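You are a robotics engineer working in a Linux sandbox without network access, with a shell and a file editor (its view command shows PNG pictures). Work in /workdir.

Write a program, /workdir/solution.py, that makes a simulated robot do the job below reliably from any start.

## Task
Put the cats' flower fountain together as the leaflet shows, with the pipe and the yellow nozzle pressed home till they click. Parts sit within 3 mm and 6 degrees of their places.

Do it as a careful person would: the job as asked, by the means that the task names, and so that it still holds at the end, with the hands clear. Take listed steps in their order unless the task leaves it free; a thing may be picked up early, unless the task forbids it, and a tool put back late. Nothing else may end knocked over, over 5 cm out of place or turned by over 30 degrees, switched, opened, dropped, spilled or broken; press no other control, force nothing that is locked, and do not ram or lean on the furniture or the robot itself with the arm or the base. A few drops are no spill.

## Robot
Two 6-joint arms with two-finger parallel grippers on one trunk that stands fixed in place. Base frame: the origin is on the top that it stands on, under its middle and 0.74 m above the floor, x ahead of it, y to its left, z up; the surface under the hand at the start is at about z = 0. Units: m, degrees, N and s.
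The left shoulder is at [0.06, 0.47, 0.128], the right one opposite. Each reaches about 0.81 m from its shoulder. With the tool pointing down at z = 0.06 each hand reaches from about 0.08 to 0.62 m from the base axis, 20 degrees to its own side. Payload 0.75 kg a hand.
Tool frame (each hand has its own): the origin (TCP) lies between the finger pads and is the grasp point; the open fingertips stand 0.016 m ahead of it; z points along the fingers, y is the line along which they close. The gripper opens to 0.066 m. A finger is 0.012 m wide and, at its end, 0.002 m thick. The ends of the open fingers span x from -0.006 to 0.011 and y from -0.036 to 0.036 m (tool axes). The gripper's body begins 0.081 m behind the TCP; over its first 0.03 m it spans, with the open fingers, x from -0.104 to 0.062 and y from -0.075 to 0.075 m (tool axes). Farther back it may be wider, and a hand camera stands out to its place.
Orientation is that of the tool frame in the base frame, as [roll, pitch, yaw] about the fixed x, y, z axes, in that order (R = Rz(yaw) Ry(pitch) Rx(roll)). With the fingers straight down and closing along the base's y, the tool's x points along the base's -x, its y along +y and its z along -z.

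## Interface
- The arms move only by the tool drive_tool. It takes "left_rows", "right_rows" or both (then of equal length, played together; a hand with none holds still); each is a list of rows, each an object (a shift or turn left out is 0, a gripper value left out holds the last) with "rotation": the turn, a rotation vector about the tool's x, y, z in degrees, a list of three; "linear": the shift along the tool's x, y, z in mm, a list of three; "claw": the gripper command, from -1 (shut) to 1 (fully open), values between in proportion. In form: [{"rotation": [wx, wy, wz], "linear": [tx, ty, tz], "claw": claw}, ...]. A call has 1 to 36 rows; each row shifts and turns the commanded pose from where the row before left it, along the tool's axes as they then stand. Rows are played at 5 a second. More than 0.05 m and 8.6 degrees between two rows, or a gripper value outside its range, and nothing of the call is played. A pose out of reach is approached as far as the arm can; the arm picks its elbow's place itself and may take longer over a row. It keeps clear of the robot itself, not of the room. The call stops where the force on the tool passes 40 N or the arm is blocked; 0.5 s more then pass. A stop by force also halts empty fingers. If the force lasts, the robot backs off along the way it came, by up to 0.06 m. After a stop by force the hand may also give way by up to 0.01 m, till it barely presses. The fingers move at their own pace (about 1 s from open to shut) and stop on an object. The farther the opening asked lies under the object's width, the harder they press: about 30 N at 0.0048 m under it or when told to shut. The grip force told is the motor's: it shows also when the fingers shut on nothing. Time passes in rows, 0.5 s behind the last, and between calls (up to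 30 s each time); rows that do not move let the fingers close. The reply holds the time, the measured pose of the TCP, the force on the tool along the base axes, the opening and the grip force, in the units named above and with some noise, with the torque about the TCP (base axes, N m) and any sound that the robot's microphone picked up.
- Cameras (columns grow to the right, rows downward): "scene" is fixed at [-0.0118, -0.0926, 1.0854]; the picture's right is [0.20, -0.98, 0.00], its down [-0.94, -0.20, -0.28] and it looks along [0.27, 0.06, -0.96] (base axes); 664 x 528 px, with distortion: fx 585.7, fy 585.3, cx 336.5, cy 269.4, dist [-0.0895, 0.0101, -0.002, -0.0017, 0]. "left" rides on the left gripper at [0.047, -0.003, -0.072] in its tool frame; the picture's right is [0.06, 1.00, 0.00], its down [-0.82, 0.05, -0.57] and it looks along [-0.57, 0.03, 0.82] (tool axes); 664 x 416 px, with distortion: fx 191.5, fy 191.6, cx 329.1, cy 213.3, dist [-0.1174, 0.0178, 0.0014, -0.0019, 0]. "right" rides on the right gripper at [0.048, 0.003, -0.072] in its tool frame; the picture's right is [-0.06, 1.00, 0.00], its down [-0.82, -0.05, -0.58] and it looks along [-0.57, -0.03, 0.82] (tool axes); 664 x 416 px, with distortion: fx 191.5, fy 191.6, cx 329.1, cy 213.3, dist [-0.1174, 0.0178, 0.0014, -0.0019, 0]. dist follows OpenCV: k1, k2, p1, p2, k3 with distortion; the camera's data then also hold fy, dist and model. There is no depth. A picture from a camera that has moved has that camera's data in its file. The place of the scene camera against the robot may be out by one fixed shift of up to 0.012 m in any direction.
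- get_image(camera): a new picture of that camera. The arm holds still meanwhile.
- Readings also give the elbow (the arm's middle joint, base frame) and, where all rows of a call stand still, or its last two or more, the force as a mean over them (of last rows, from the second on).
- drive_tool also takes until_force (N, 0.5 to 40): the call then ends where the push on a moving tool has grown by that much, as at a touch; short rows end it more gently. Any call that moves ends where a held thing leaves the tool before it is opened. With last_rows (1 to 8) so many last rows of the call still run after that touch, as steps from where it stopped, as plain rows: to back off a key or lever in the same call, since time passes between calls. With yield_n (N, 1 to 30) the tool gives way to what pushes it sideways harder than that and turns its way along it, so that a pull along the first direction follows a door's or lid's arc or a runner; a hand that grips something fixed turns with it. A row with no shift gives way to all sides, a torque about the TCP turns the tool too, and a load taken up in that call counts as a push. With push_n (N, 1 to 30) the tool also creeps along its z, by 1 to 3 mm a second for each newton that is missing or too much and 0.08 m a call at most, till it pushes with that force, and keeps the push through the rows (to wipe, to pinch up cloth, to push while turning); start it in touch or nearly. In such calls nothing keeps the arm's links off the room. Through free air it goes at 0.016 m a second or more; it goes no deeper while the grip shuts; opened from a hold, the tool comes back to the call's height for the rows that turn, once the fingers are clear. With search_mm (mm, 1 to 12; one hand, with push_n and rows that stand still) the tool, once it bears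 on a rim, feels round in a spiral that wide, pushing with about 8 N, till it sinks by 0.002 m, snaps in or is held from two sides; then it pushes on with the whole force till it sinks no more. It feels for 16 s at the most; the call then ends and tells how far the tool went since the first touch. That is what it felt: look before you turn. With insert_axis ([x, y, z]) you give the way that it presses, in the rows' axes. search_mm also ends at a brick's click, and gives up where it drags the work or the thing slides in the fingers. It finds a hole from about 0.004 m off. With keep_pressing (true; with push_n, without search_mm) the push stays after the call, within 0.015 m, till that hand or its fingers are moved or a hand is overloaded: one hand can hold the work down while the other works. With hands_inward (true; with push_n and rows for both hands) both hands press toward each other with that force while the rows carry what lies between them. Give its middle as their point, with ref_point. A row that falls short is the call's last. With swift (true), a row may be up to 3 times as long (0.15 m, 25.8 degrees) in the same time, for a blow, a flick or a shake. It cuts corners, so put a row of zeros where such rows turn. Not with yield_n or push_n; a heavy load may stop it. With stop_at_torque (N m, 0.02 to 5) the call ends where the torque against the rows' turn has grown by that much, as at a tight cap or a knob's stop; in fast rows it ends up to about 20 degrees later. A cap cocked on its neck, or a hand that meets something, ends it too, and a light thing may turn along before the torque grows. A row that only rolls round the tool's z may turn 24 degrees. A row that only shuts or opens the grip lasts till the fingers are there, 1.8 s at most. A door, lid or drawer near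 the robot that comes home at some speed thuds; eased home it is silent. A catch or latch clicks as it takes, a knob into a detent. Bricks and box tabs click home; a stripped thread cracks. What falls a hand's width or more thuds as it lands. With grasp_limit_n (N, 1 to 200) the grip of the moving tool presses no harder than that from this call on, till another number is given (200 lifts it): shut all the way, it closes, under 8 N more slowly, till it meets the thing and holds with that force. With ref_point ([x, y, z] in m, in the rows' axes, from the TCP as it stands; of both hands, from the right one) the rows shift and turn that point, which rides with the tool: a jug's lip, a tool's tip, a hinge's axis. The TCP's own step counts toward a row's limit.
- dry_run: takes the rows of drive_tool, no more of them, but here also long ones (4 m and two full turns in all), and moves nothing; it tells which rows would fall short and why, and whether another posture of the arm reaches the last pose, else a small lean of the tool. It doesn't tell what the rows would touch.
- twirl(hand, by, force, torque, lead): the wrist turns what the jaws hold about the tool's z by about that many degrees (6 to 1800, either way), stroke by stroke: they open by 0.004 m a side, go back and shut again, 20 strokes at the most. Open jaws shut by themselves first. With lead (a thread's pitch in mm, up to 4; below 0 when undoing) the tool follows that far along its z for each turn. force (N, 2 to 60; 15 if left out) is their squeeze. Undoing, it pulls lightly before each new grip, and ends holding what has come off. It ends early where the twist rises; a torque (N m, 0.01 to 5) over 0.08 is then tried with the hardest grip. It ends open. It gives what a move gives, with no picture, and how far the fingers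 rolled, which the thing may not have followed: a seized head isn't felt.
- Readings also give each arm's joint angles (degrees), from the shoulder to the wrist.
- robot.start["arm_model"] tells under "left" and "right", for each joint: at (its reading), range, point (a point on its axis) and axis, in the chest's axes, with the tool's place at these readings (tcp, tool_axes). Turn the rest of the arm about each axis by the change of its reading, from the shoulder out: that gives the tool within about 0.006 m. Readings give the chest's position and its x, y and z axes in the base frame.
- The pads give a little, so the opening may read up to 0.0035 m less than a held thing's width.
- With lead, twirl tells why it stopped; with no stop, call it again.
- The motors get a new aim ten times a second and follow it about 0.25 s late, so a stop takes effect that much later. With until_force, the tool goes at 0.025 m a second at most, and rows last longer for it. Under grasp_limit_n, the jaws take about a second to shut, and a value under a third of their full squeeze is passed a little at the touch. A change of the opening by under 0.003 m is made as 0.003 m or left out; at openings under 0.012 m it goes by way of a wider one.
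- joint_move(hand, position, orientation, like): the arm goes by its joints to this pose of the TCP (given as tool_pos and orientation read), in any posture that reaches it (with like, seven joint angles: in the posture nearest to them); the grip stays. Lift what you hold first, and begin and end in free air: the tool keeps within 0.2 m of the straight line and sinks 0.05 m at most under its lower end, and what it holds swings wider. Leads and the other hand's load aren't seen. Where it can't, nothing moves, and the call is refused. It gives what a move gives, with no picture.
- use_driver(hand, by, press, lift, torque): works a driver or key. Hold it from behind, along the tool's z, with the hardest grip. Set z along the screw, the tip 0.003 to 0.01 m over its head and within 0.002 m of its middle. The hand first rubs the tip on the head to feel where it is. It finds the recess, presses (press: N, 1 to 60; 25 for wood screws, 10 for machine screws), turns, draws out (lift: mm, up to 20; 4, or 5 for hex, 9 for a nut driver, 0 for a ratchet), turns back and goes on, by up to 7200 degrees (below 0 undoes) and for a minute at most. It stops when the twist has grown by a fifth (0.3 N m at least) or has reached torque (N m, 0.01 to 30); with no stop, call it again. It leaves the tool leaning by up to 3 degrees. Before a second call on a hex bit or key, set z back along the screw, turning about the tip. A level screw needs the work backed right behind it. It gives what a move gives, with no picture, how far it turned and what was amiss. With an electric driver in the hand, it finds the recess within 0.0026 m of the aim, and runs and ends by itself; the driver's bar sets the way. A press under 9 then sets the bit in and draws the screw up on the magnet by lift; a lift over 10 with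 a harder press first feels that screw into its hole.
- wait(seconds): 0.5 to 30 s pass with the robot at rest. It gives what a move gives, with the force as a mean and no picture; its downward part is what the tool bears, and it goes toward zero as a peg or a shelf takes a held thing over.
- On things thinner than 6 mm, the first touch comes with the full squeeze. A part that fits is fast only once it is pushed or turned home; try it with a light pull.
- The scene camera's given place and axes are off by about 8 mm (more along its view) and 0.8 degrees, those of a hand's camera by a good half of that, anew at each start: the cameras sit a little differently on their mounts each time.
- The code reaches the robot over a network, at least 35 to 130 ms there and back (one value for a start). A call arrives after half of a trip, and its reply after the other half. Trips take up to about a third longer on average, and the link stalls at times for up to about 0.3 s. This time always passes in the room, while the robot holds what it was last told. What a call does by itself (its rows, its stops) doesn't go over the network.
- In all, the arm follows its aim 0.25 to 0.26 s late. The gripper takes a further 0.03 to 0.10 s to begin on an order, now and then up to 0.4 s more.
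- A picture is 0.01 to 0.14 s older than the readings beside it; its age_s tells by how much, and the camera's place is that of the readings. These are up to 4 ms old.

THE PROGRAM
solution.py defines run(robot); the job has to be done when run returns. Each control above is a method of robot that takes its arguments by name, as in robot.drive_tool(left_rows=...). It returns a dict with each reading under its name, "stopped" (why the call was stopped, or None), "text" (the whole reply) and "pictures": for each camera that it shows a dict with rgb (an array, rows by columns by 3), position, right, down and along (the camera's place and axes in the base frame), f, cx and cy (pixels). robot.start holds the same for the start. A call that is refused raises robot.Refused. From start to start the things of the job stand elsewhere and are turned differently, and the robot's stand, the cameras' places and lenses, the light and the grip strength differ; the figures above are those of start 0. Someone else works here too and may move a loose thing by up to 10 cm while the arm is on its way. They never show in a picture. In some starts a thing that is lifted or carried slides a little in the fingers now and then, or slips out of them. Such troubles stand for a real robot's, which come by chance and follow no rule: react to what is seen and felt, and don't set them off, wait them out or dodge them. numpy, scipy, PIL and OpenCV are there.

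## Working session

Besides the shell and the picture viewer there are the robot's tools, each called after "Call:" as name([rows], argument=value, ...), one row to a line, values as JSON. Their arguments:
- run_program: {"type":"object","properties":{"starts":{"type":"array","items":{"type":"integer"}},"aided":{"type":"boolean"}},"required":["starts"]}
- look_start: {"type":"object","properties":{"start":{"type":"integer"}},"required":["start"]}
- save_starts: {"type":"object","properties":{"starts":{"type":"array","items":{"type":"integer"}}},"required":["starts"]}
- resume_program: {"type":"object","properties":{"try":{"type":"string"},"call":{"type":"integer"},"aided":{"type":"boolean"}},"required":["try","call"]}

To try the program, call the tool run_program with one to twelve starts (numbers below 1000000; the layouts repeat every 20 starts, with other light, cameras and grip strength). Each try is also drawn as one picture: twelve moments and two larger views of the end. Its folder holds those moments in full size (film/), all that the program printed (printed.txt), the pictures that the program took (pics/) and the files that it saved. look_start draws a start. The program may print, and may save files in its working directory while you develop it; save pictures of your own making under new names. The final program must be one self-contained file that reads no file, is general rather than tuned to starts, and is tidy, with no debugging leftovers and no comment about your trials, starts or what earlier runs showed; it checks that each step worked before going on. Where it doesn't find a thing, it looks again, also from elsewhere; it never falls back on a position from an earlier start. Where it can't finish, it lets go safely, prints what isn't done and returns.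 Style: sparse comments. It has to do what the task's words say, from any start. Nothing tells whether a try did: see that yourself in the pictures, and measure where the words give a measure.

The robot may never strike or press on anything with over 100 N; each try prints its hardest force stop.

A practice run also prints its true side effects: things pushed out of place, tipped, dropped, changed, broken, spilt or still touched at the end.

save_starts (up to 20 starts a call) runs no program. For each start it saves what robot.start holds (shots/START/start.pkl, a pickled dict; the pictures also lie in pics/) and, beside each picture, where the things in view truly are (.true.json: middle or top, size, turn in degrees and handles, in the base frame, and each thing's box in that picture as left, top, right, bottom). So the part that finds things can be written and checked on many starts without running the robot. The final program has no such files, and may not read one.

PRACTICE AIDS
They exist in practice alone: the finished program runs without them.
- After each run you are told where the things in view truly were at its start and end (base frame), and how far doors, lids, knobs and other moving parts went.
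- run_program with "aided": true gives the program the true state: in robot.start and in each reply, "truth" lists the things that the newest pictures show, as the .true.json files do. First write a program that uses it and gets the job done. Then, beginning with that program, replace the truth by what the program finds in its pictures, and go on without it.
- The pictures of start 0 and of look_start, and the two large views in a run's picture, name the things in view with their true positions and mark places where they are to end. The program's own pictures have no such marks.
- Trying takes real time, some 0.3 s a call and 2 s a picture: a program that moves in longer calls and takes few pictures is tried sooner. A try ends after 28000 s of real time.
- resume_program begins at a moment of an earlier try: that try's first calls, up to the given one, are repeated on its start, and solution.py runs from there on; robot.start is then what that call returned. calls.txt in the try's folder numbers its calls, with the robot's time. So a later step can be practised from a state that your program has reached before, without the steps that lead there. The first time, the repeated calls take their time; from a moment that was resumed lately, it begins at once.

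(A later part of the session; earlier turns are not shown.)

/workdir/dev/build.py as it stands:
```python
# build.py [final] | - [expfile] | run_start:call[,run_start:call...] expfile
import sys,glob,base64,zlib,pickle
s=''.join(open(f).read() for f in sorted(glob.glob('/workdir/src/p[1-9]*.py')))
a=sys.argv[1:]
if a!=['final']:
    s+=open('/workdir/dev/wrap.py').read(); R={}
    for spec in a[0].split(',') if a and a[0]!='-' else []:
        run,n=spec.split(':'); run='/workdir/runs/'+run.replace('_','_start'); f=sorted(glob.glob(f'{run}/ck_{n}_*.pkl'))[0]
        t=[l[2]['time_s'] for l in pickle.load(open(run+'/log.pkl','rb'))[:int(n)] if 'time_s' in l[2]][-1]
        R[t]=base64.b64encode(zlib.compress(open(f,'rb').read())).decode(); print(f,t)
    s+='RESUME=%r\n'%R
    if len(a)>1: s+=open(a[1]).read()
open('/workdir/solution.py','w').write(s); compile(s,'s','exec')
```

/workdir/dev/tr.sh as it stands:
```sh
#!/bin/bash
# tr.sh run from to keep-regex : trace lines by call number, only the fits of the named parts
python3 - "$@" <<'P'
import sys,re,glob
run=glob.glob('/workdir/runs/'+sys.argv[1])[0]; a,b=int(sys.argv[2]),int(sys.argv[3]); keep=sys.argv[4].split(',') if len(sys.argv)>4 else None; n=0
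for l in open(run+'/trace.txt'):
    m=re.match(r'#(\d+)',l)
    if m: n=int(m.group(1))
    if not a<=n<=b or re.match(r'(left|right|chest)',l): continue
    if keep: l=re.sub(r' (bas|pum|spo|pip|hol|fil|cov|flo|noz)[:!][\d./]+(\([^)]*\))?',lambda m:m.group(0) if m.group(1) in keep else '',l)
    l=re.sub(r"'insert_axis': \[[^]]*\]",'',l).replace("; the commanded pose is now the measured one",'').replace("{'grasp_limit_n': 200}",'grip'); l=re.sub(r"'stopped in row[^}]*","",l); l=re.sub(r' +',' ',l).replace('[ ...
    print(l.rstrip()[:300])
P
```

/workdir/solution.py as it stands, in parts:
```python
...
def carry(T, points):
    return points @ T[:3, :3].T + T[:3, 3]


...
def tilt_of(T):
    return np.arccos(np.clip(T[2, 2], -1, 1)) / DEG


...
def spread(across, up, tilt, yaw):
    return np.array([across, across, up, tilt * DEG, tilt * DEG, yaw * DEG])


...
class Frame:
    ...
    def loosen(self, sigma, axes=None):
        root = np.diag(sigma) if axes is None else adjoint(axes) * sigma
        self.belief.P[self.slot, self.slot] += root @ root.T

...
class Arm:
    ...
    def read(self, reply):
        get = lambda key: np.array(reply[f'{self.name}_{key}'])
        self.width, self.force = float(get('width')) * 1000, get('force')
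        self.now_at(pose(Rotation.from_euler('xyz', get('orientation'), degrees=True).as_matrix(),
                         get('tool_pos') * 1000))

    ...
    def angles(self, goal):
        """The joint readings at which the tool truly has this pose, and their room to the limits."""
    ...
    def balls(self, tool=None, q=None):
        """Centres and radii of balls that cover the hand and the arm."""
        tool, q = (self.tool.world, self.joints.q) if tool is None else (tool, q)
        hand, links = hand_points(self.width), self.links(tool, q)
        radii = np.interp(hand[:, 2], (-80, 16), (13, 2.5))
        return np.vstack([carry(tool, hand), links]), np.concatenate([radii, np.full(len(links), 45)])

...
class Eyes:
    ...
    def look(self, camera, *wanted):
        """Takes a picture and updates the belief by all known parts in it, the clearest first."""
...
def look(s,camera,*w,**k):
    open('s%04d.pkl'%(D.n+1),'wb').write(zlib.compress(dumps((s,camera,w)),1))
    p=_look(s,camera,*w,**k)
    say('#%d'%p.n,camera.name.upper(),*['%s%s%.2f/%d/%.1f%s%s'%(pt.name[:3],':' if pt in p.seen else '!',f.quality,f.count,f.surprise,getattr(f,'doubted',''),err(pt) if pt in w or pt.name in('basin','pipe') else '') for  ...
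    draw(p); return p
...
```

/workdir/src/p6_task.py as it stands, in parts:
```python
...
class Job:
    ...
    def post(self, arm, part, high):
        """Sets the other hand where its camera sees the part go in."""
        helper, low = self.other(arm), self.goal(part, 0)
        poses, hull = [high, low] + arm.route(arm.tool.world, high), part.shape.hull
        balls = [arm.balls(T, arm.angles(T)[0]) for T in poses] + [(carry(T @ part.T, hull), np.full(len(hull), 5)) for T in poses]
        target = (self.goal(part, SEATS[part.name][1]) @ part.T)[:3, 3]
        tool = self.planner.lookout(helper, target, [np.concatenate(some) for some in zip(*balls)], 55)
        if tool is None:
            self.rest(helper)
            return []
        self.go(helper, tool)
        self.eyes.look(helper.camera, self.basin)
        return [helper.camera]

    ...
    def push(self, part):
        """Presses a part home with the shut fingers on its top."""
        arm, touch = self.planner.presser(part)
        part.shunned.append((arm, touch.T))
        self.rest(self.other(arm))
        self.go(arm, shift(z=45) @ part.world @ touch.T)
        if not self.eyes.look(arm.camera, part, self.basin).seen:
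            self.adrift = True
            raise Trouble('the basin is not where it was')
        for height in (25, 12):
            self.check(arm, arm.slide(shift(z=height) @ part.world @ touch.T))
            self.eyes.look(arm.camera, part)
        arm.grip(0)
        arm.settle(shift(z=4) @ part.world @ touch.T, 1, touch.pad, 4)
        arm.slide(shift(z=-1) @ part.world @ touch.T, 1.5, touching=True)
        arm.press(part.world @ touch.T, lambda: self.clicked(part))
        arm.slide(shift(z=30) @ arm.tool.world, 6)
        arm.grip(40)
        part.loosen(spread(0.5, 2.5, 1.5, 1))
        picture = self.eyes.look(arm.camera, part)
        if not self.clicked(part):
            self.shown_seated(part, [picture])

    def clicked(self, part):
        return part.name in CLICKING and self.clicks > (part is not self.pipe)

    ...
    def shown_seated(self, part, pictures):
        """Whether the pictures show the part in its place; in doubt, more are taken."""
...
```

```bash
cd /workdir && bash dev/tr.sh 039_start221 140 700 pip | cut -c1-150
```

```text
#150 t260.7 l 19 [279.1 435.1 242.7] F [0.9 -1.9 -4.7] w25.8
#151 t264.3 r 15 [285.4 -30.2 166.2] F [-6.7 -12.9 -4.3] w65.9
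#152 t266.1 r 3 grip [285.8 -29.5 166.0] F [-1.7 -2.2 1.4] w26.0
#153 RIGHT pip:0.82/89/1.2(-0.8 1.7 0.1 y0.0 t0/0)
#154 t268.3 r 6 [287.3 -34.0 123.0] F [1.8 5.0 1.9] w26.0
#155 RIGHT pip:0.79/89/1.0(-0.6 1.6 0.1 y0.0 t0/0)
#156 t270.2 r 5 [287.8 -33.2 94.5] F [1.7 0.9 3.5] w26.0
#157 RIGHT pip:0.85/91/1.5(-0.7 1.5 0.2 y0.0 t0/0)
#158 t272.2 r 5 [287.4 -32.3 81.6] F [1.3 1.6 3.1] w26.0
#159 RIGHT pip:0.82/90/1.4(-0.8 1.4 0.3 y0.0 t0/0)
#160 t273.9 r 3 [286.4 -32.8 79.0] F [5.0 8.0 -0.1] w26.0
#161 t275.1 r 3 [285.3 -34.2 79.6] F [-0.1 0.0 -3.6] w26.0
#162 t276.3 r 3 [286.7 -32.1 79.8] F [4.5 7.4 -2.4] w26.0
#163 RIGHT pip:0.80/91/1.2(-0.8 1.3 0.3 y0.0 t0/0)
#164 t278.1 r 3 grip [287.3 -31.2 80.6] F [4.1 11.2 -0.8] w11.0
== insert pipe right [right] 0 call 164
#165 t279.7 r 5 [287.3 -31.1 80.2] F [0.2 1.0 7.1] w11.0
#166 t281.7 r 7 [287.2 -31.1 80.1] F [0.4 1.7 9.0] w11.0
#167 t283.1 r 4 [286.1 -32.6 80.5] F [-3.2 -5.4 2.3] w11.0
#168 t284.5 r 4 [286.3 -32.6 80.4] F [-3.9 -5.3 6.6] w11.0
#169 t285.9 r 4 [286.4 -32.6 80.3] F [-1.5 -2.4 10.5] w11.0
#170 t287.3 r 4 [286.4 -32.6 80.3] F [-3.2 -5.6 13.6] w11.0
#171 t288.6 r 4 [286.7 -32.0 80.1] F [2.0 5.2 19.7] w11.0
#172 t290.0 r 4 [286.4 -32.4 80.6] F [-4.3 -6.6 0.2] w11.0
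== WEAK PRESS False
#173 RIGHT pip!0.68/28/0.4(-0.7 0.7 0.1 y0.0 t0/0)
== insert -> True
== release right basin call 173
#174 t292.2 r 4 [286.7 -32.0 80.8] F [2.0 6.0 -1.1] w11.0
#175 t293.6 r 3 grip [286.5 -32.4 80.9] F [-0.4 -0.7 -0.2] w26.0
#176 t295.8 r 8 [286.6 -32.0 110.3] F [0.0 0.2 -4.9] w26.0
#177 RIGHT pip:0.83/91/0.6(-1.7 0.9 1.7 y0.0 t0/0)
#178 t298.0 r 6 [287.0 -30.9 165.9] F [0.1 -1.0 -5.1] w26.0
#179 RIGHT pip:0.81/91/1.2(-1.5 1.0 1.5 y0.0 t0/0)
== advance -> False
== advance pipe call 179
== push pipe call 179
#180 t301.6 r 8 [285.2 -33.0 195.1] F [5.7 12.5 3.4] w26.0
#181 RIGHT pip:0.77/90/0.7(-1.6 0.9 1.6 y0.0 t0/0)
#182 t303.4 r 5 [284.9 -32.3 175.4] F [-0.2 -0.1 2.6] w26.0
#183 RIGHT pip:0.87/90/0.7(-1.6 0.8 1.6 y0.0 t0/0)
#184 t305.1 r 4 [285.4 -31.6 161.0] F [0.1 2.0 4.5] w26.0
#185 RIGHT pip:0.85/90/0.6(-1.7 0.8 1.6 y0.0 t0/0)
#186 t306.9 r 3 grip [285.1 -31.8 158.7] F [-1.9 -2.5 2.1] w0.0
#187 t308.1 r 3 [284.7 -31.9 152.2] F [0.3 2.6 3.0] w0.0
#188 t309.9 r 6 [286.7 -30.9 148.8] F [1.0 1.6 6.4] w0.0
#189 t311.3 r 4 [284.7 -34.6 148.7] F [-1.7 -4.3 6.1] w0.0
#190 t312.6 r 4 [285.8 -32.7 148.7] F [1.1 0.8 11.2] w0.0
#191 t314.0 r 4 [285.1 -34.0 148.8] F [-2.8 -4.6 11.5] w0.0
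#192 t315.4 r 4 [285.8 -32.5 148.6] F [1.4 1.7 16.4] w0.0
#193 t316.8 r 4 [285.4 -34.3 148.4] F [-3.6 -7.3 15.6] w0.0
#194 t318.2 r 4 [285.2 -31.4 147.7] F [-1.2 -4.6 19.5] w0.0 HEARD snap
#195 t319.6 r 4 [285.1 -31.0 147.8] F [-0.2 0.6 0.2] w0.0
#196 t321.8 r 8 [285.2 -30.7 175.9] F [0.5 0.0 -4.3] w0.0
#197 t323.4 r 3 grip [285.2 -30.6 178.5] F [-0.5 -0.5 -5.3] w40.1
#198 RIGHT pip:0.78/90/0.5(-1.8 0.6 1.6 y0.0 t1/0)
== advance -> False
== advance pipe call 198
== seated pipe [] call 198
== seated -> True
== advance -> True
#199 t328.0 r 18 [277.2 -445.8 238.2] F [-0.6 1.8 -5.3] w40.1
```

```bash
cd /workdir && python3 - <<'E'
p='src/p6_task.py'; s=open(p).read()
old='''        part.loosen(spread(0.5, 2.5, 1.5, 1))
        picture = self.eyes.look(arm.camera, part)
        if not self.clicked(part):
            self.shown_seated(part, [picture])
'''
new='''        part.loosen(spread(0.5, 2.5, 70 / part.shape.size, 1))
        picture = self.eyes.look(arm.camera, part)
        if not self.clicked(part):
            self.shown_seated(part, [picture])
        elif tilt_of(part.world) > 6:
            print(f'The {part.name} has clicked in aslant.')
'''
assert old in s
open(p,'w').write(s.replace(old,new))
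E
python3 dev/build.py final && cp solution.py final_040.py && wc solution.py && awk 'length>130{print FILENAME": "FNR": "length}' solution.py; grep -n "#" solution.py | cut -c1-150; grep -n "print\|open(\|truth\|pickle" solution.py; python3 - <<'E'
import ast,re
s=open('/workdir/solution.py').read(); t=ast.parse(s)
names=[n.name for n in ast.walk(t) if isinstance(n,(ast.FunctionDef,ast.ClassDef))]+[x.id for n in t.body if isinstance(n,ast.Assign) for tt in n.targets for x in ast.walk(tt) if isinstance(x,ast.Name)]
print('unused:',[n for n in names if len(re.findall(r'\b'+n+r'\b',s))<2])
E
```

```text
 1879 11087 91899 solution.py
solution.py: 1610: 131
25:# ---------------------------------------------------------------- geometry
107:# ---------------------------------------------------------------- shapes
109:# Log colour as (red - green, blue - green, green), and how far each may stray.
313:# ---------------------------------------------------------------- pictures
315:# Brightness and two colour differences; those count double, since shadows hardly change them.
464:            # Points closer together than a few pixels don't err independently.
474:                # Blur moves all edges of one kind outward or inward a little.
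490:# ---------------------------------------------------------------- estimation
570:    # How far a part may have gone unnoticed, by its state; if held, in the tool's axes.
605:# ---------------------------------------------------------------- arms
786:            # Near its own body the robot holds the hand back without a word.
860:# ---------------------------------------------------------------- looking
1124:# ---------------------------------------------------------------- planning
1130:# The parts that click home, and how far above their places they may bear before that.
1133:# Heights of the grip on the part, the best first, and its width by the hand's yaw.
1144:# The robot's trunk and shoulders, and the room behind the work, where the leaflet stands.
1198:                # Other people's things may stand beyond it.
1282:        # The pipe is never stood on the table, where it would topple.
1335:# ---------------------------------------------------------------- the job
1337:# A part's place in the basin, and how far above it the part meets what guides it.
1374:    # Moving and looking
1480:            # It may have knocked its neighbours away.
1498:    # Taking
1584:    # Putting
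1701:            # It may have slid up in the fingers.
1783:    # Checking
1830:            # A grip keeps the part upright; fingertips on its top can push harder.
1745:            print(f'The {part.name} has clicked in aslant.')
1852:                print(f'Trouble with the {part.name}: {trouble}.')
1876:        print(f'Stopped: {trouble}. Not in place:', ', '.join(part.name for part in job.steps if part not in job.done))
1878:        print('The fountain is put together.')
unused: ['run']
```

```bash
cd /workdir && python3 - <<'E'
p='src/p6_task.py'; s=open(p).read()
old='''        balls = [arm.balls(T, arm.angles(T)[0]) for T in poses] + [(carry(T @ part.T, hull), np.full(len(hull), 5)) for T in poses]
'''
new='''        balls = [arm.balls(T, arm.angles(T)[0]) for T in poses]
        balls += [(carry(T @ part.T, hull), np.full(len(hull), 5)) for T in poses]
'''
assert old in s
open(p,'w').write(s.replace(old,new))
E
python3 dev/build.py final && cp solution.py final_040.py && awk 'length>130' solution.py
```

```text
(no output)
```

Call:
run_program(starts=[300,301,302,303,304,305,306,307,308,309])

```text
start 300: the program ran to its end; ended at 2026 s after 1162 calls; force stops 0; side effects: none; picture: runs/040_start300/film.png
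truly, at the start (base frame, m): fountain basin middle [0.378, -0.045, 0.043], turned 136.0 degrees; fountain pump middle [0.248, 0.338, 0.026], turned -88.0 degrees; intake sponge middle [0.25, 0.271, 0.02], turned -88.0 degrees; filter holder middle [0.392, -0.378, 0.019], turned -96.0 degrees; carbon filter middle [0.268, -0.295, 0.017], turned -6.0 degrees; carbon filter middle [0.253, -0.431, 0.017], turned -6.0 degrees; fountain cover middle [0.383, 0.279, 0.019], turned -88.0 degrees; fountain flower middle [0.26, 0.144, 0.014], turned -88.0 degrees; riser pipe middle [0.252, 0.211, 0.054], turned -88.0 degrees; yellow nozzle middle [0.36, 0.138, 0.014], turned -88.0 degrees; flower fountain tray middle [0.336, 0.249, 0.013], turned -88.0 degrees; green shorts middle [0.365, 0.562, 0.036], its own corners (two of the hem, then the upper outer ends) [[0.404, 0.61, 0.005], [0.294, 0.59, 0.005], [0.277, 0.613, 0.03], [0.407, 0.653, 0.009]], the middle of its top edge [0.279, 0.57, 0.049], 19% lying open; clothes basket middle [0.355, 0.56, 0.043], turned -90.0 degrees; flower fountain leaflet middle [0.623, -0.028, 0.133], turned -90.0 degrees; flower fountain tray middle [0.348, -0.373, 0.008], turned -96.0 degrees
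truly, at the end (base frame, m): fountain basin middle [0.378, -0.045, 0.043], turned 136.0 degrees; filter holder middle [0.378, -0.044, 0.068], turned -44.0 degrees; carbon filter middle [0.419, -0.082, 0.07], turned -44.0 degrees; carbon filter middle [0.338, -0.005, 0.07], turned -44.0 degrees; fountain cover middle [0.379, -0.044, 0.093], turned -44.0 degrees; fountain flower middle [0.384, -0.043, 0.137], turned 24.0 degrees; riser pipe middle [0.378, -0.044, 0.085], turned 19.0 degrees; yellow nozzle middle [0.388, 0.137, 0.014], turned -116.0 degrees; green shorts middle [0.365, 0.562, 0.036], its own corners (two of the hem, then the upper outer ends) [[0.404, 0.61, 0.005], [0.294, 0.59, 0.005], [0.277, 0.613, 0.03], [0.407, 0.653, 0.009]], the middle of its top edge [0.279, 0.57, 0.049], 19% lying open; clothes basket middle [0.355, 0.56, 0.043], turned -90.0 degrees; flower fountain tray middle [0.348, -0.373, 0.008], turned -96.0 degrees; flower fountain tray middle [0.336, 0.249, 0.013], turned -88.0 degrees
Trouble with the pump: the pump is not where it was.
Trouble with the pump: the pump has slipped out of the fingers.
Trouble with the pump: the left arm was stopped in row 9 (left hand): the held thing left the tool; the commanded pose is now the measured one.
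Trouble with the flower: the flower lay askew in the fingers.
Trouble with the flower: the flower lay askew in the fingers.
Trouble with the flower: no hand can take the flower to its place.
Trouble with the flower: no hand can take the flower to its place.
Trouble with the flower: no hand can take the flower to its place.
Trouble with the flower: no hand can take the flower to its place.
Trouble with the flower: no hand can take the flower to its place.
Stopped: the flower would not go into its place. Not in place: flower, nozzle

start 301: the program ran to its end; ended at 681 s after 427 calls; force stops 0; side effects: none; picture: runs/040_start301/film.png
truly, at the start (base frame, m): fountain basin middle [0.28, -0.03, 0.043], turned -154.0 degrees; fountain pump middle [0.259, 0.356, 0.026], turned -90.0 degrees; intake sponge middle [0.259, 0.289, 0.02], turned -90.0 degrees; filter holder middle [0.391, -0.375, 0.019], turned -83.0 degrees; carbon filter middle [0.25, -0.325, 0.017], turned 7.0 degrees; carbon filter middle [0.268, -0.46, 0.017], turned 7.0 degrees; fountain cover middle [0.392, 0.292, 0.019], turned -90.0 degrees; fountain flower middle [0.263, 0.162, 0.014], turned -90.0 degrees; riser pipe middle [0.258, 0.229, 0.054], turned -90.0 degrees; yellow nozzle middle [0.363, 0.152, 0.014], turned -90.0 degrees; flower fountain tray middle [0.344, 0.264, 0.013], turned -90.0 degrees; flower fountain leaflet middle [0.614, 0.025, 0.133], turned -93.0 degrees; flower fountain tray middle [0.346, -0.381, 0.008], turned -83.0 degrees; green shorts middle [0.365, 0.562, 0.036], its own corners (two of the hem, then the upper outer ends) [[0.404, 0.61, 0.005], [0.294, 0.59, 0.005], [0.277, 0.613, 0.03], [0.407, 0.653, 0.009]], the middle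 of its top edge [0.279, 0.57, 0.049], 19% lying open; clothes basket middle [0.355, 0.56, 0.043], turned -90.0 degrees
truly, at the end (base frame, m): fountain basin middle [0.28, -0.03, 0.043], turned -154.0 degrees; filter holder middle [0.279, -0.031, 0.068], turned 26.0 degrees; carbon filter middle [0.229, -0.055, 0.07], turned 26.0 degrees; fountain cover middle [0.28, -0.03, 0.093], turned -154.0 degrees; fountain flower middle [0.279, -0.031, 0.116], turned -34.0 degrees; yellow nozzle middle [0.279, -0.03, 0.135], turned -100.0 degrees; flower fountain tray middle [0.346, -0.381, 0.008], turned -83.0 degrees; green shorts middle [0.365, 0.562, 0.036], its own corners (two of the hem, then the upper outer ends) [[0.404, 0.61, 0.005], [0.294, 0.59, 0.005], [0.277, 0.613, 0.03], [0.407, 0.653, 0.009]], the middle of its top edge [0.279, 0.57, 0.049], 19% lying open; clothes basket middle [0.355, 0.56, 0.043], turned -90.0 degrees; flower fountain tray middle [0.345, 0.263, 0.013], turned -90.0 degrees
The fountain is put together.

start 302: the program ran to its end; ended at 918 s after 547 calls; force stops 0; side effects: none; picture: runs/040_start302/film.png
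truly, at the start (base frame, m): fountain basin middle [0.356, -0.048, 0.043], turned -6.0 degrees; fountain pump middle [0.227, 0.331, 0.026], turned -78.0 degrees; intake sponge middle [0.241, 0.266, 0.02], turned -78.0 degrees; filter holder middle [0.407, -0.38, 0.019], turned -91.0 degrees; carbon filter middle [0.276, -0.309, 0.017], turned -1.0 degrees; carbon filter middle [0.272, -0.445, 0.017], turned -1.0 degrees; fountain cover middle [0.37, 0.297, 0.019], turned -78.0 degrees; fountain flower middle [0.272, 0.143, 0.014], turned -78.0 degrees; riser pipe middle [0.253, 0.207, 0.054], turned -78.0 degrees; yellow nozzle middle [0.372, 0.154, 0.014], turned -78.0 degrees; flower fountain tray middle [0.329, 0.259, 0.013], turned -78.0 degrees; flower fountain leaflet middle [0.625, -0.04, 0.133], turned -90.0 degrees; flower fountain tray middle [0.362, -0.379, 0.008], turned -91.0 degrees; green shorts middle [0.365, 0.562, 0.036], its own corners (two of the hem, then the upper outer ends) [[0.404, 0.61, 0.005], [0.294, 0.59, 0.005], [0.277, 0.613, 0.03], [0.407, 0.653, 0.009]], the middle of its top edge [0.279, 0.57, 0.049], 19% lying open; clothes basket middle [0.355, 0.56, 0.043], turned -90.0 degrees
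truly, at the end (base frame, m): fountain basin middle [0.322, -0.107, 0.043], turned -3.0 degrees; filter holder middle [0.321, -0.106, 0.068], turned -3.0 degrees; carbon filter middle [0.266, -0.103, 0.07], turned -3.0 degrees; fountain cover middle [0.321, -0.106, 0.093], turned 177.0 degrees; fountain flower middle [0.321, -0.106, 0.116], turned -3.0 degrees; yellow nozzle middle [0.321, -0.106, 0.135], turned 5.0 degrees; flower fountain tray middle [0.362, -0.379, 0.008], turned -91.0 degrees; green shorts middle [0.365, 0.562, 0.036], its own corners (two of the hem, then the upper outer ends) [[0.404, 0.61, 0.005], [0.294, 0.59, 0.005], [0.277, 0.613, 0.03], [0.407, 0.653, 0.009]], the middle of its top edge [0.279, 0.57, 0.049], 19% lying open; clothes basket middle [0.355, 0.56, 0.043], turned -90.0 degrees; flower fountain tray middle [0.329, 0.259, 0.013], turned -78.0 degrees
Trouble with the cover: the basin is not where it was.
Trouble with the cover: the cover lay askew in the fingers.
The fountain is put together.

start 303: the program ran to its end; ended at 741 s after 442 calls; force stops 0; side effects: none; picture: runs/040_start303/film.png
truly, at the start (base frame, m): fountain basin middle [0.314, -0.039, 0.043], turned -6.0 degrees; fountain pump middle [0.276, 0.359, 0.026], turned -91.0 degrees; intake sponge middle [0.275, 0.292, 0.02], turned -91.0 degrees; filter holder middle [0.393, -0.375, 0.019], turned -92.0 degrees; carbon filter middle [0.262, -0.302, 0.017], turned -2.0 degrees; carbon filter middle [0.258, -0.438, 0.017], turned -2.0 degrees; fountain cover middle [0.409, 0.293, 0.019], turned -91.0 degrees; fountain flower middle [0.279, 0.165, 0.014], turned -91.0 degrees; riser pipe middle [0.275, 0.232, 0.054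], turned -91.0 degrees; yellow nozzle middle [0.379, 0.154, 0.014], turned -91.0 degrees; flower fountain leaflet middle [0.626, -0.057, 0.133], turned -90.0 degrees; flower fountain tray middle [0.36, 0.266, 0.013], turned -91.0 degrees; flower fountain tray middle [0.348, -0.373, 0.008], turned -92.0 degrees; green shorts middle [0.365, 0.562, 0.036], its own corners (two of the hem, then the upper outer ends) [[0.404, 0.61, 0.005], [0.294, 0.59, 0.005], [0.277, 0.613, 0.03], [0.407, 0.653, 0.009]], the middle of its top edge [0.279, 0.57, 0.049], 19% lying open; clothes basket middle [0.355, 0.56, 0.043], turned -90.0 degrees
truly, at the end (base frame, m): fountain basin middle [0.315, -0.04, 0.043], turned -6.0 degrees; filter holder middle [0.314, -0.039, 0.068], turned -6.0 degrees; carbon filter middle [0.259, -0.033, 0.07], turned -6.0 degrees; fountain cover middle [0.314, -0.039, 0.093], turned 174.0 degrees; fountain flower middle [0.314, -0.039, 0.116], turned 114.0 degrees; yellow nozzle middle [0.314, -0.04, 0.135], turned -61.0 degrees; flower fountain tray middle [0.348, -0.373, 0.008], turned -92.0 degrees; green shorts middle [0.365, 0.562, 0.036], its own corners (two of the hem, then the upper outer ends) [[0.404, 0.61, 0.005], [0.294, 0.59, 0.005], [0.277, 0.613, 0.03], [0.407, 0.653, 0.009]], the middle of its top edge [0.279, 0.57, 0.049], 19% lying open; clothes basket middle [0.355, 0.56, 0.043], turned -90.0 degrees; flower fountain tray middle [0.36, 0.266, 0.013], turned -91.0 degrees
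The fountain is put together.

start 304: the program ran to its end; ended at 862 s after 503 calls; force stops 0; side effects: none; picture: runs/040_start304/film.png
truly, at the start (base frame, m): fountain basin middle [0.324, -0.11, 0.043], turned 88.0 degrees; fountain pump middle [0.263, 0.293, 0.026], turned -91.0 degrees; intake sponge middle [0.262, 0.226, 0.02], turned -91.0 degrees; filter holder middle [0.41, -0.386, 0.019], turned -89.0 degrees; carbon filter middle [0.275, -0.321, 0.017], turned 1.0 degrees; carbon filter middle [0.279, -0.457, 0.017], turned 1.0 degrees; fountain cover middle [0.395, 0.226, 0.019], turned -91.0 degrees; fountain flower middle [0.265, 0.099, 0.014], turned -91.0 degrees; riser pipe middle [0.261, 0.166, 0.054], turned -91.0 degrees; yellow nozzle middle [0.365, 0.087, 0.014], turned -91.0 degrees; flower fountain tray middle [0.346, 0.199, 0.013], turned -91.0 degrees; flower fountain leaflet middle [0.625, -0.09, 0.133], turned -90.0 degrees; flower fountain tray middle [0.365, -0.387, 0.008], turned -89.0 degrees; green shorts middle [0.365, 0.512, 0.036], its own corners (two of the hem, then the upper outer ends) [[0.404, 0.56, 0.005], [0.294, 0.54, 0.005], [0.277, 0.563, 0.03], [0.407, 0.603, 0.009]], the middle of its top edge [0.279, 0.52, 0.049], 19% lying open; clothes basket middle [0.355, 0.51, 0.043], turned -90.0 degrees
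truly, at the end (base frame, m): fountain basin middle [0.325, -0.11, 0.043], turned 88.0 degrees; carbon filter middle [0.323, -0.166, 0.07], turned 88.0 degrees; carbon filter middle [0.327, -0.053, 0.07], turned 88.0 degrees; fountain cover middle [0.325, -0.11, 0.093], turned -92.0 degrees; fountain flower middle [0.325, -0.11, 0.116], turned -151.0 degrees; yellow nozzle middle [0.325, -0.11, 0.135], turned -29.0 degrees; green shorts middle [0.365, 0.512, 0.036], its own corners (two of the hem, then the upper outer ends) [[0.404, 0.56, 0.005], [0.294, 0.54, 0.005], [0.277, 0.563, 0.03], [0.407, 0.603, 0.009]], the middle of its top edge [0.279, 0.52, 0.049], 19% lying open; clothes basket middle [0.355, 0.51, 0.043], turned -90.0 degrees; flower fountain tray middle [0.365, -0.387, 0.008], turned -89.0 degrees; flower fountain tray middle [0.347, 0.199, 0.013], turned -91.0 degrees
Trouble with the pump: the pump has slipped out of the fingers.
The fountain is put together.

start 305: the program ran to its end; ended at 704 s after 446 calls; force stops 0; side effects: none; picture: runs/040_start305/film.png
truly, at the start (base frame, m): fountain basin middle [0.319, -0.053, 0.043], turned 92.0 degrees; fountain pump middle [0.27, 0.307, 0.026], turned -90.0 degrees; intake sponge middle [0.27, 0.24, 0.02], turned -90.0 degrees; filter holder middle [0.39, -0.355, 0.019], turned -95.0 degrees; carbon filter middle [0.263, -0.277, 0.017], turned -5.0 degrees; carbon filter middle [0.252, -0.413, 0.017], turned -5.0 degrees; fountain cover middle [0.403, 0.243, 0.019], turned -90.0 degrees; fountain flower middle [0.275, 0.113, 0.014], turned -90.0 degrees; riser pipe middle [0.27, 0.18, 0.054], turned -90.0 degrees; yellow nozzle middle [0.375, 0.103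, 0.014], turned -90.0 degrees; flower fountain tray middle [0.355, 0.215, 0.013], turned -90.0 degrees; green shorts middle [0.364, 0.512, 0.036], its own corners (two of the hem, then the upper outer ends) [[0.404, 0.56, 0.005], [0.294, 0.541, 0.005], [0.277, 0.563, 0.03], [0.407, 0.603, 0.009]], the middle of its top edge [0.279, 0.52, 0.049], 19% lying open; clothes basket middle [0.355, 0.51, 0.043], turned -90.0 degrees; flower fountain leaflet middle [0.623, -0.071, 0.133], turned -90.0 degrees; flower fountain tray middle [0.345, -0.352, 0.008], turned -95.0 degrees
truly, at the end (base frame, m): fountain basin middle [0.319, -0.053, 0.043], turned 92.0 degrees; carbon filter middle [0.321, -0.109, 0.07], turned -88.0 degrees; carbon filter middle [0.317, 0.004, 0.07], turned -88.0 degrees; fountain cover middle [0.319, -0.052, 0.093], turned -88.0 degrees; fountain flower middle [0.319, -0.052, 0.116], turned -27.0 degrees; yellow nozzle middle [0.319, -0.052, 0.135], turned -62.0 degrees; green shorts middle [0.364, 0.512, 0.036], its own corners (two of the hem, then the upper outer ends) [[0.404, 0.56, 0.005], [0.294, 0.541, 0.005], [0.277, 0.563, 0.03], [0.407, 0.603, 0.009]], the middle of its top edge [0.279, 0.52, 0.049], 19% lying open; clothes basket middle [0.355, 0.51, 0.043], turned -90.0 degrees; flower fountain tray middle [0.345, -0.352, 0.008], turned -95.0 degrees; flower fountain tray middle [0.355, 0.215, 0.013], turned -90.0 degrees
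The fountain is put together.

start 306: the program ran to its end; ended at 728 s after 468 calls; force stops 0; side effects: none; picture: runs/040_start306/film.png
truly, at the start (base frame, m): fountain basin middle [0.288, 0.061, 0.043], turned -99.0 degrees; fountain pump middle [0.265, 0.463, 0.026], turned -91.0 degrees; intake sponge middle [0.263, 0.396, 0.02], turned -91.0 degrees; filter holder middle [0.396, -0.271, 0.019], turned -86.0 degrees; carbon filter middle [0.258, -0.212, 0.017], turned 4.0 degrees; carbon filter middle [0.267, -0.348, 0.017], turned 4.0 degrees; fountain cover middle [0.396, 0.396, 0.019], turned -91.0 degrees; fountain flower middle [0.265, 0.269, 0.014], turned -91.0 degrees; riser pipe middle [0.262, 0.336, 0.054], turned -91.0 degrees; yellow nozzle middle [0.365, 0.257, 0.014], turned -91.0 degrees; flower fountain tray middle [0.351, -0.274, 0.008], turned -86.0 degrees; flower fountain tray middle [0.347, 0.369, 0.013], turned -91.0 degrees
truly, at the end (base frame, m): fountain basin middle [0.288, 0.061, 0.043], turned -99.0 degrees; filter holder middle [0.289, 0.062, 0.068], turned -99.0 degrees; carbon filter middle [0.281, 0.006, 0.07], turned 81.0 degrees; fountain cover middle [0.289, 0.062, 0.093], turned -99.0 degrees; fountain flower middle [0.289, 0.062, 0.116], turned -38.0 degrees; yellow nozzle middle [0.289, 0.061, 0.135], turned -98.0 degrees; flower fountain tray middle [0.347, 0.369, 0.013], turned -91.0 degrees; flower fountain tray middle [0.351, -0.274, 0.008], turned -86.0 degrees; green shorts middle [0.364, 0.662, 0.036], its own corners (two of the hem, then the upper outer ends) [[0.404, 0.71, 0.005], [0.294, 0.691, 0.005], [0.277, 0.713, 0.03], [0.407, 0.753, 0.009]], the middle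 of its top edge [0.279, 0.67, 0.049], 19% lying open; clothes basket middle [0.355, 0.66, 0.043], turned -90.0 degrees
The fountain is put together.

start 307: the program ran to its end; ended at 690 s after 445 calls; force stops 0; side effects: none; picture: runs/040_start307/film.png
truly, at the start (base frame, m): fountain basin middle [0.331, 0.057, 0.043], turned -98.0 degrees; fountain pump middle [0.226, 0.439, 0.026], turned -91.0 degrees; intake sponge middle [0.224, 0.372, 0.02], turned -91.0 degrees; filter holder middle [0.35, -0.269, 0.019], turned -87.0 degrees; carbon filter middle [0.214, -0.208, 0.017], turned 3.0 degrees; carbon filter middle [0.221, -0.344, 0.017], turned 3.0 degrees; fountain cover middle [0.357, 0.372, 0.019], turned -91.0 degrees; fountain flower middle [0.227, 0.245, 0.014], turned -91.0 degrees; riser pipe middle [0.223, 0.312, 0.054], turned -91.0 degrees; yellow nozzle middle [0.326, 0.233, 0.014], turned -91.0 degrees; flower fountain tray middle [0.306, -0.271, 0.008], turned -87.0 degrees; flower fountain tray middle [0.309, 0.345, 0.013], turned -91.0 degrees
truly, at the end (base frame, m): fountain basin middle [0.331, 0.057, 0.043], turned -99.0 degrees; filter holder middle [0.331, 0.057, 0.068], turned -99.0 degrees; carbon filter middle [0.322, 0.002, 0.07], turned 81.0 degrees; carbon filter middle [0.34, 0.113, 0.07], turned 81.0 degrees; fountain cover middle [0.33, 0.058, 0.093], turned -99.0 degrees; fountain flower middle [0.33, 0.058, 0.116], turned -38.0 degrees; yellow nozzle middle [0.331, 0.057, 0.135], turned -95.0 degrees; flower fountain tray middle [0.309, 0.345, 0.013], turned -91.0 degrees; flower fountain tray middle [0.306, -0.271, 0.008], turned -87.0 degrees; green shorts middle [0.314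, 0.662, 0.036], its own corners (two of the hem, then the upper outer ends) [[0.354, 0.71, 0.005], [0.244, 0.691, 0.005], [0.227, 0.713, 0.03], [0.357, 0.753, 0.009]], the middle of its top edge [0.229, 0.67, 0.049], 19% lying open; clothes basket middle [0.305, 0.66, 0.043], turned -90.0 degrees
The fountain is put together.

start 308: the program ran to its end; ended at 823 s after 504 calls; force stops 0; side effects: none; picture: runs/040_start308/film.png
truly, at the start (base frame, m): fountain basin middle [0.372, -0.029, 0.043], turned -1.0 degrees; fountain pump middle [0.27, 0.357, 0.026], turned -90.0 degrees; intake sponge middle [0.27, 0.29, 0.02], turned -90.0 degrees; filter holder middle [0.401, -0.35, 0.019], turned -89.0 degrees; carbon filter middle [0.267, -0.285, 0.017], turned 1.0 degrees; carbon filter middle [0.27, -0.421, 0.017], turned 1.0 degrees; fountain cover middle [0.403, 0.293, 0.019], turned -90.0 degrees; fountain flower middle [0.275, 0.163, 0.014], turned -90.0 degrees; riser pipe middle [0.27, 0.23, 0.054], turned -90.0 degrees; yellow nozzle middle [0.375, 0.153, 0.014], turned -90.0 degrees; flower fountain tray middle [0.355, 0.265, 0.013], turned -90.0 degrees; flower fountain leaflet middle [0.622, 0.005, 0.133], turned -89.0 degrees; flower fountain tray middle [0.356, -0.351, 0.008], turned -89.0 degrees; green shorts middle [0.364, 0.562, 0.036], its own corners (two of the hem, then the upper outer ends) [[0.404, 0.61, 0.005], [0.294, 0.591, 0.005], [0.277, 0.613, 0.03], [0.407, 0.653, 0.009]], the middle of its top edge [0.279, 0.57, 0.049], 19% lying open; clothes basket middle [0.355, 0.56, 0.043], turned -90.0 degrees
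truly, at the end (base frame, m): fountain basin middle [0.372, -0.029, 0.043], turned -1.0 degrees; filter holder middle [0.372, -0.029, 0.068], turned -1.0 degrees; carbon filter middle [0.317, -0.027, 0.07], turned -1.0 degrees; fountain cover middle [0.372, -0.03, 0.093], turned -1.0 degrees; fountain flower middle [0.371, -0.029, 0.116], turned -62.0 degrees; yellow nozzle middle [0.372, -0.029, 0.135], turned -70.0 degrees; green shorts middle [0.364, 0.562, 0.036], its own corners (two of the hem, then the upper outer ends) [[0.404, 0.61, 0.005], [0.294, 0.591, 0.005], [0.277, 0.613, 0.03], [0.407, 0.653, 0.009]], the middle of its top edge [0.279, 0.57, 0.049], 19% lying open; clothes basket middle [0.355, 0.56, 0.043], turned -90.0 degrees; flower fountain tray middle [0.356, -0.351, 0.008], turned -89.0 degrees; flower fountain tray middle [0.355, 0.265, 0.013], turned -90.0 degrees
The fountain is put together.

start 309: the program ran to its end; ended at 836 s after 527 calls; force stops 0; side effects: none; picture: runs/040_start309/film.png
truly, at the start (base frame, m): fountain basin middle [0.292, -0.045, 0.043], turned 38.0 degrees; fountain pump middle [0.28, 0.367, 0.026], turned -94.0 degrees; intake sponge middle [0.275, 0.3, 0.02], turned -94.0 degrees; filter holder middle [0.398, -0.376, 0.019], turned -94.0 degrees; carbon filter middle [0.27, -0.299, 0.017], turned -4.0 degrees; carbon filter middle [0.261, -0.435, 0.017], turned -4.0 degrees; fountain cover middle [0.408, 0.295, 0.019], turned -94.0 degrees; fountain flower middle [0.273, 0.173, 0.014], turned -94.0 degrees; riser pipe middle [0.272, 0.24, 0.054], turned -94.0 degrees; yellow nozzle middle [0.372, 0.157, 0.014], turned -94.0 degrees; flower fountain leaflet middle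 [0.625, -0.04, 0.133], turned -90.0 degrees; flower fountain tray middle [0.359, 0.27, 0.013], turned -94.0 degrees; flower fountain tray middle [0.353, -0.373, 0.008], turned -94.0 degrees; green shorts middle [0.364, 0.562, 0.036], its own corners (two of the hem, then the upper outer ends) [[0.404, 0.61, 0.005], [0.294, 0.591, 0.005], [0.277, 0.613, 0.03], [0.407, 0.653, 0.009]], the middle of its top edge [0.279, 0.57, 0.049], 19% lying open; clothes basket middle [0.355, 0.56, 0.043], turned -90.0 degrees
truly, at the end (base frame, m): fountain basin middle [0.38, -0.074, 0.043], turned 40.0 degrees; filter holder middle [0.38, -0.074, 0.068], turned -140.0 degrees; carbon filter middle [0.337, -0.11, 0.07], turned 40.0 degrees; carbon filter middle [0.424, -0.038, 0.07], turned 40.0 degrees; fountain cover middle [0.38, -0.074, 0.093], turned -140.0 degrees; fountain flower middle [0.38, -0.074, 0.116], turned -81.0 degrees; yellow nozzle middle [0.38, -0.074, 0.135], turned -16.0 degrees; green shorts middle [0.364, 0.562, 0.036], its own corners (two of the hem, then the upper outer ends) [[0.404, 0.61, 0.005], [0.294, 0.591, 0.005], [0.277, 0.613, 0.03], [0.407, 0.653, 0.009]], the middle of its top edge [0.279, 0.57, 0.049], 19% lying open; clothes basket middle [0.355, 0.56, 0.043], turned -90.0 degrees; flower fountain tray middle [0.353, -0.373, 0.008], turned -94.0 degrees; flower fountain tray middle [0.359, 0.27, 0.013], turned -93.0 degrees
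Trouble with the pump: the basin is not where it was.
Trouble with the cover: the cover has slipped out of the fingers.
The fountain is put together.
```

View /workdir/runs/040_start300/film.png

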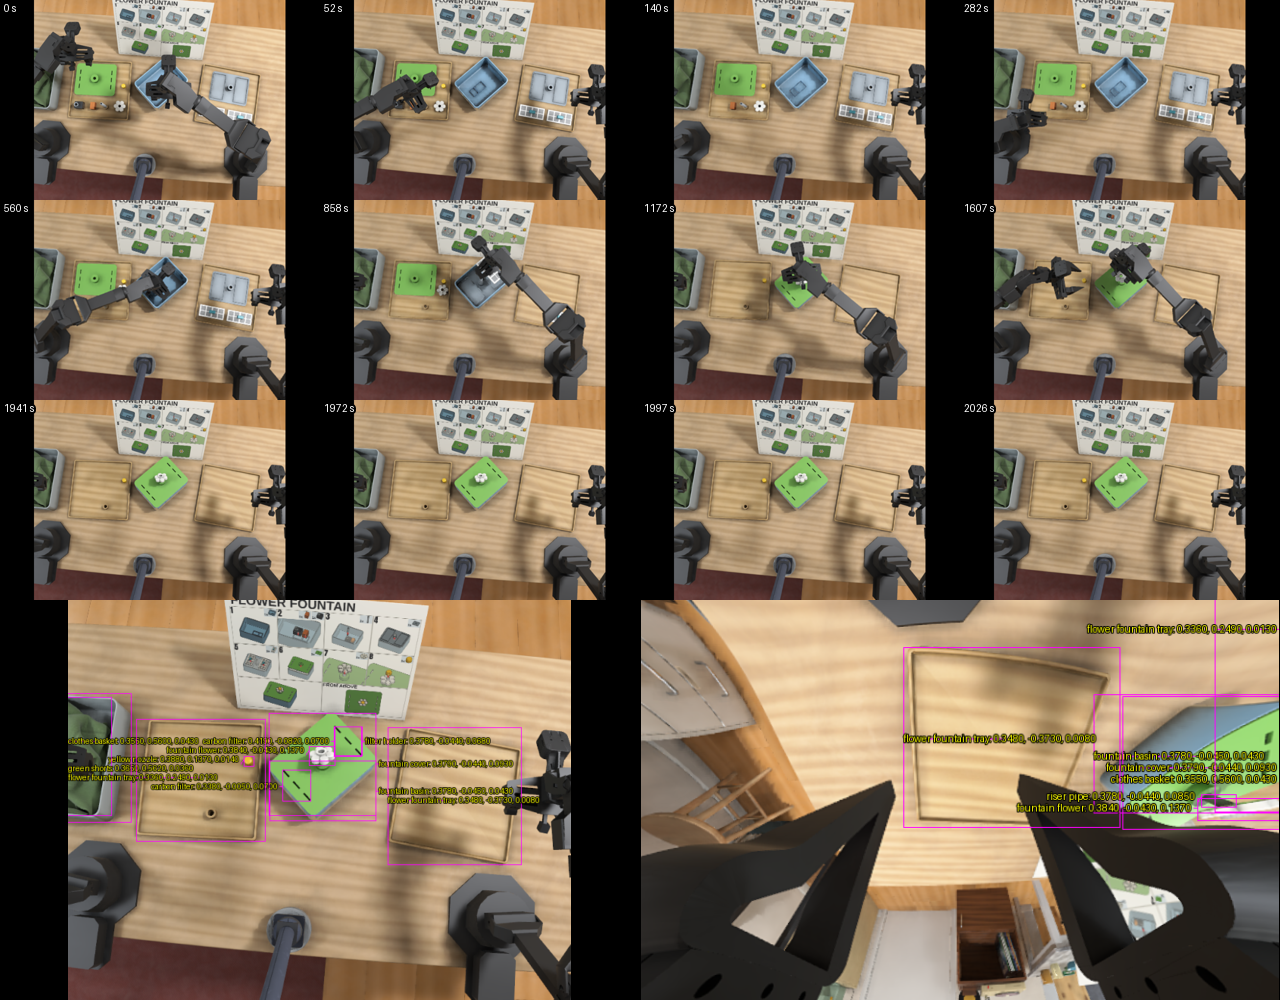

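```bash
cd /workdir; ls runs/040_start300 | head; ls runs/040_start300/pics | wc -l; ls runs/040_start300/pics | sed -n 1,6p; head -c 1500 runs/040_start300/calls.txt; wc -l runs/040_start300/calls.txt
```

```text
calls.txt
film
film.png
pics
printed.txt
solution.py
900
000_left.json
000_left.png
000_right.json
000_right.png
000_scene.json
000_scene.png
1 0.1 s get_image
2 0.4 s get_image
3 3.4 s drive_tool
4 7.2 s drive_tool
5 7.2 s get_image
6 12.3 s drive_tool
7 12.4 s get_image
8 15.5 s drive_tool
9 17.9 s drive_tool
10 18.0 s get_image
11 22.0 s drive_tool
12 22.1 s get_image
13 26.6 s drive_tool
14 26.7 s get_image
15 28.2 s get_image
16 32.4 s drive_tool
17 32.5 s get_image
18 36.7 s drive_tool
19 36.7 s get_image
20 43.4 s drive_tool
21 43.5 s get_image
22 46.8 s drive_tool
23 50.3 s drive_tool
24 50.3 s get_image
25 51.5 s get_image
26 54.2 s drive_tool
27 54.3 s get_image
28 61.2 s drive_tool
29 62.5 s drive_tool
30 62.6 s get_image
31 65.2 s drive_tool
32 65.3 s get_image
33 67.7 s drive_tool
34 72.5 s drive_tool
35 72.6 s get_image
36 78.9 s drive_tool
37 79.2 s get_image
38 85.8 s drive_tool
39 85.8 s get_image
40 91.0 s drive_tool
41 91.1 s get_image
42 104.9 s get_image
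43 109.7 s drive_tool
44 111.1 s drive_tool
45 111.2 s get_image
46 113.8 s drive_tool
47 113.8 s get_image
48 115.6 s drive_tool
49 115.7 s get_image
50 118.0 s drive_tool
51 118.0 s get_image
52 118.9 s get_image
53 121.3 s drive_tool
54 122.8 s drive_tool
55 124.8 s drive_tool
56 127.2 s drive_tool
57 127.3 s get_image
58 133.2 s drive_tool
59 133.2 s get_image
60 140.0 s drive_tool
61 140.1 s get_image
62 145.0 s drive_tool
63 145.1 s get_image
64 161.4 s drive_tool
65 161.5 s get_image
66 166.7 s drive_tool
67 166.8 s get_image
68 173.5 s drive_tool
69 173.6 s get_image
70 178.6 s drive_tool
71 178.7 s get_image
72 196.7 s drive_tool
73 191162 runs/040_start300/calls.txt
```

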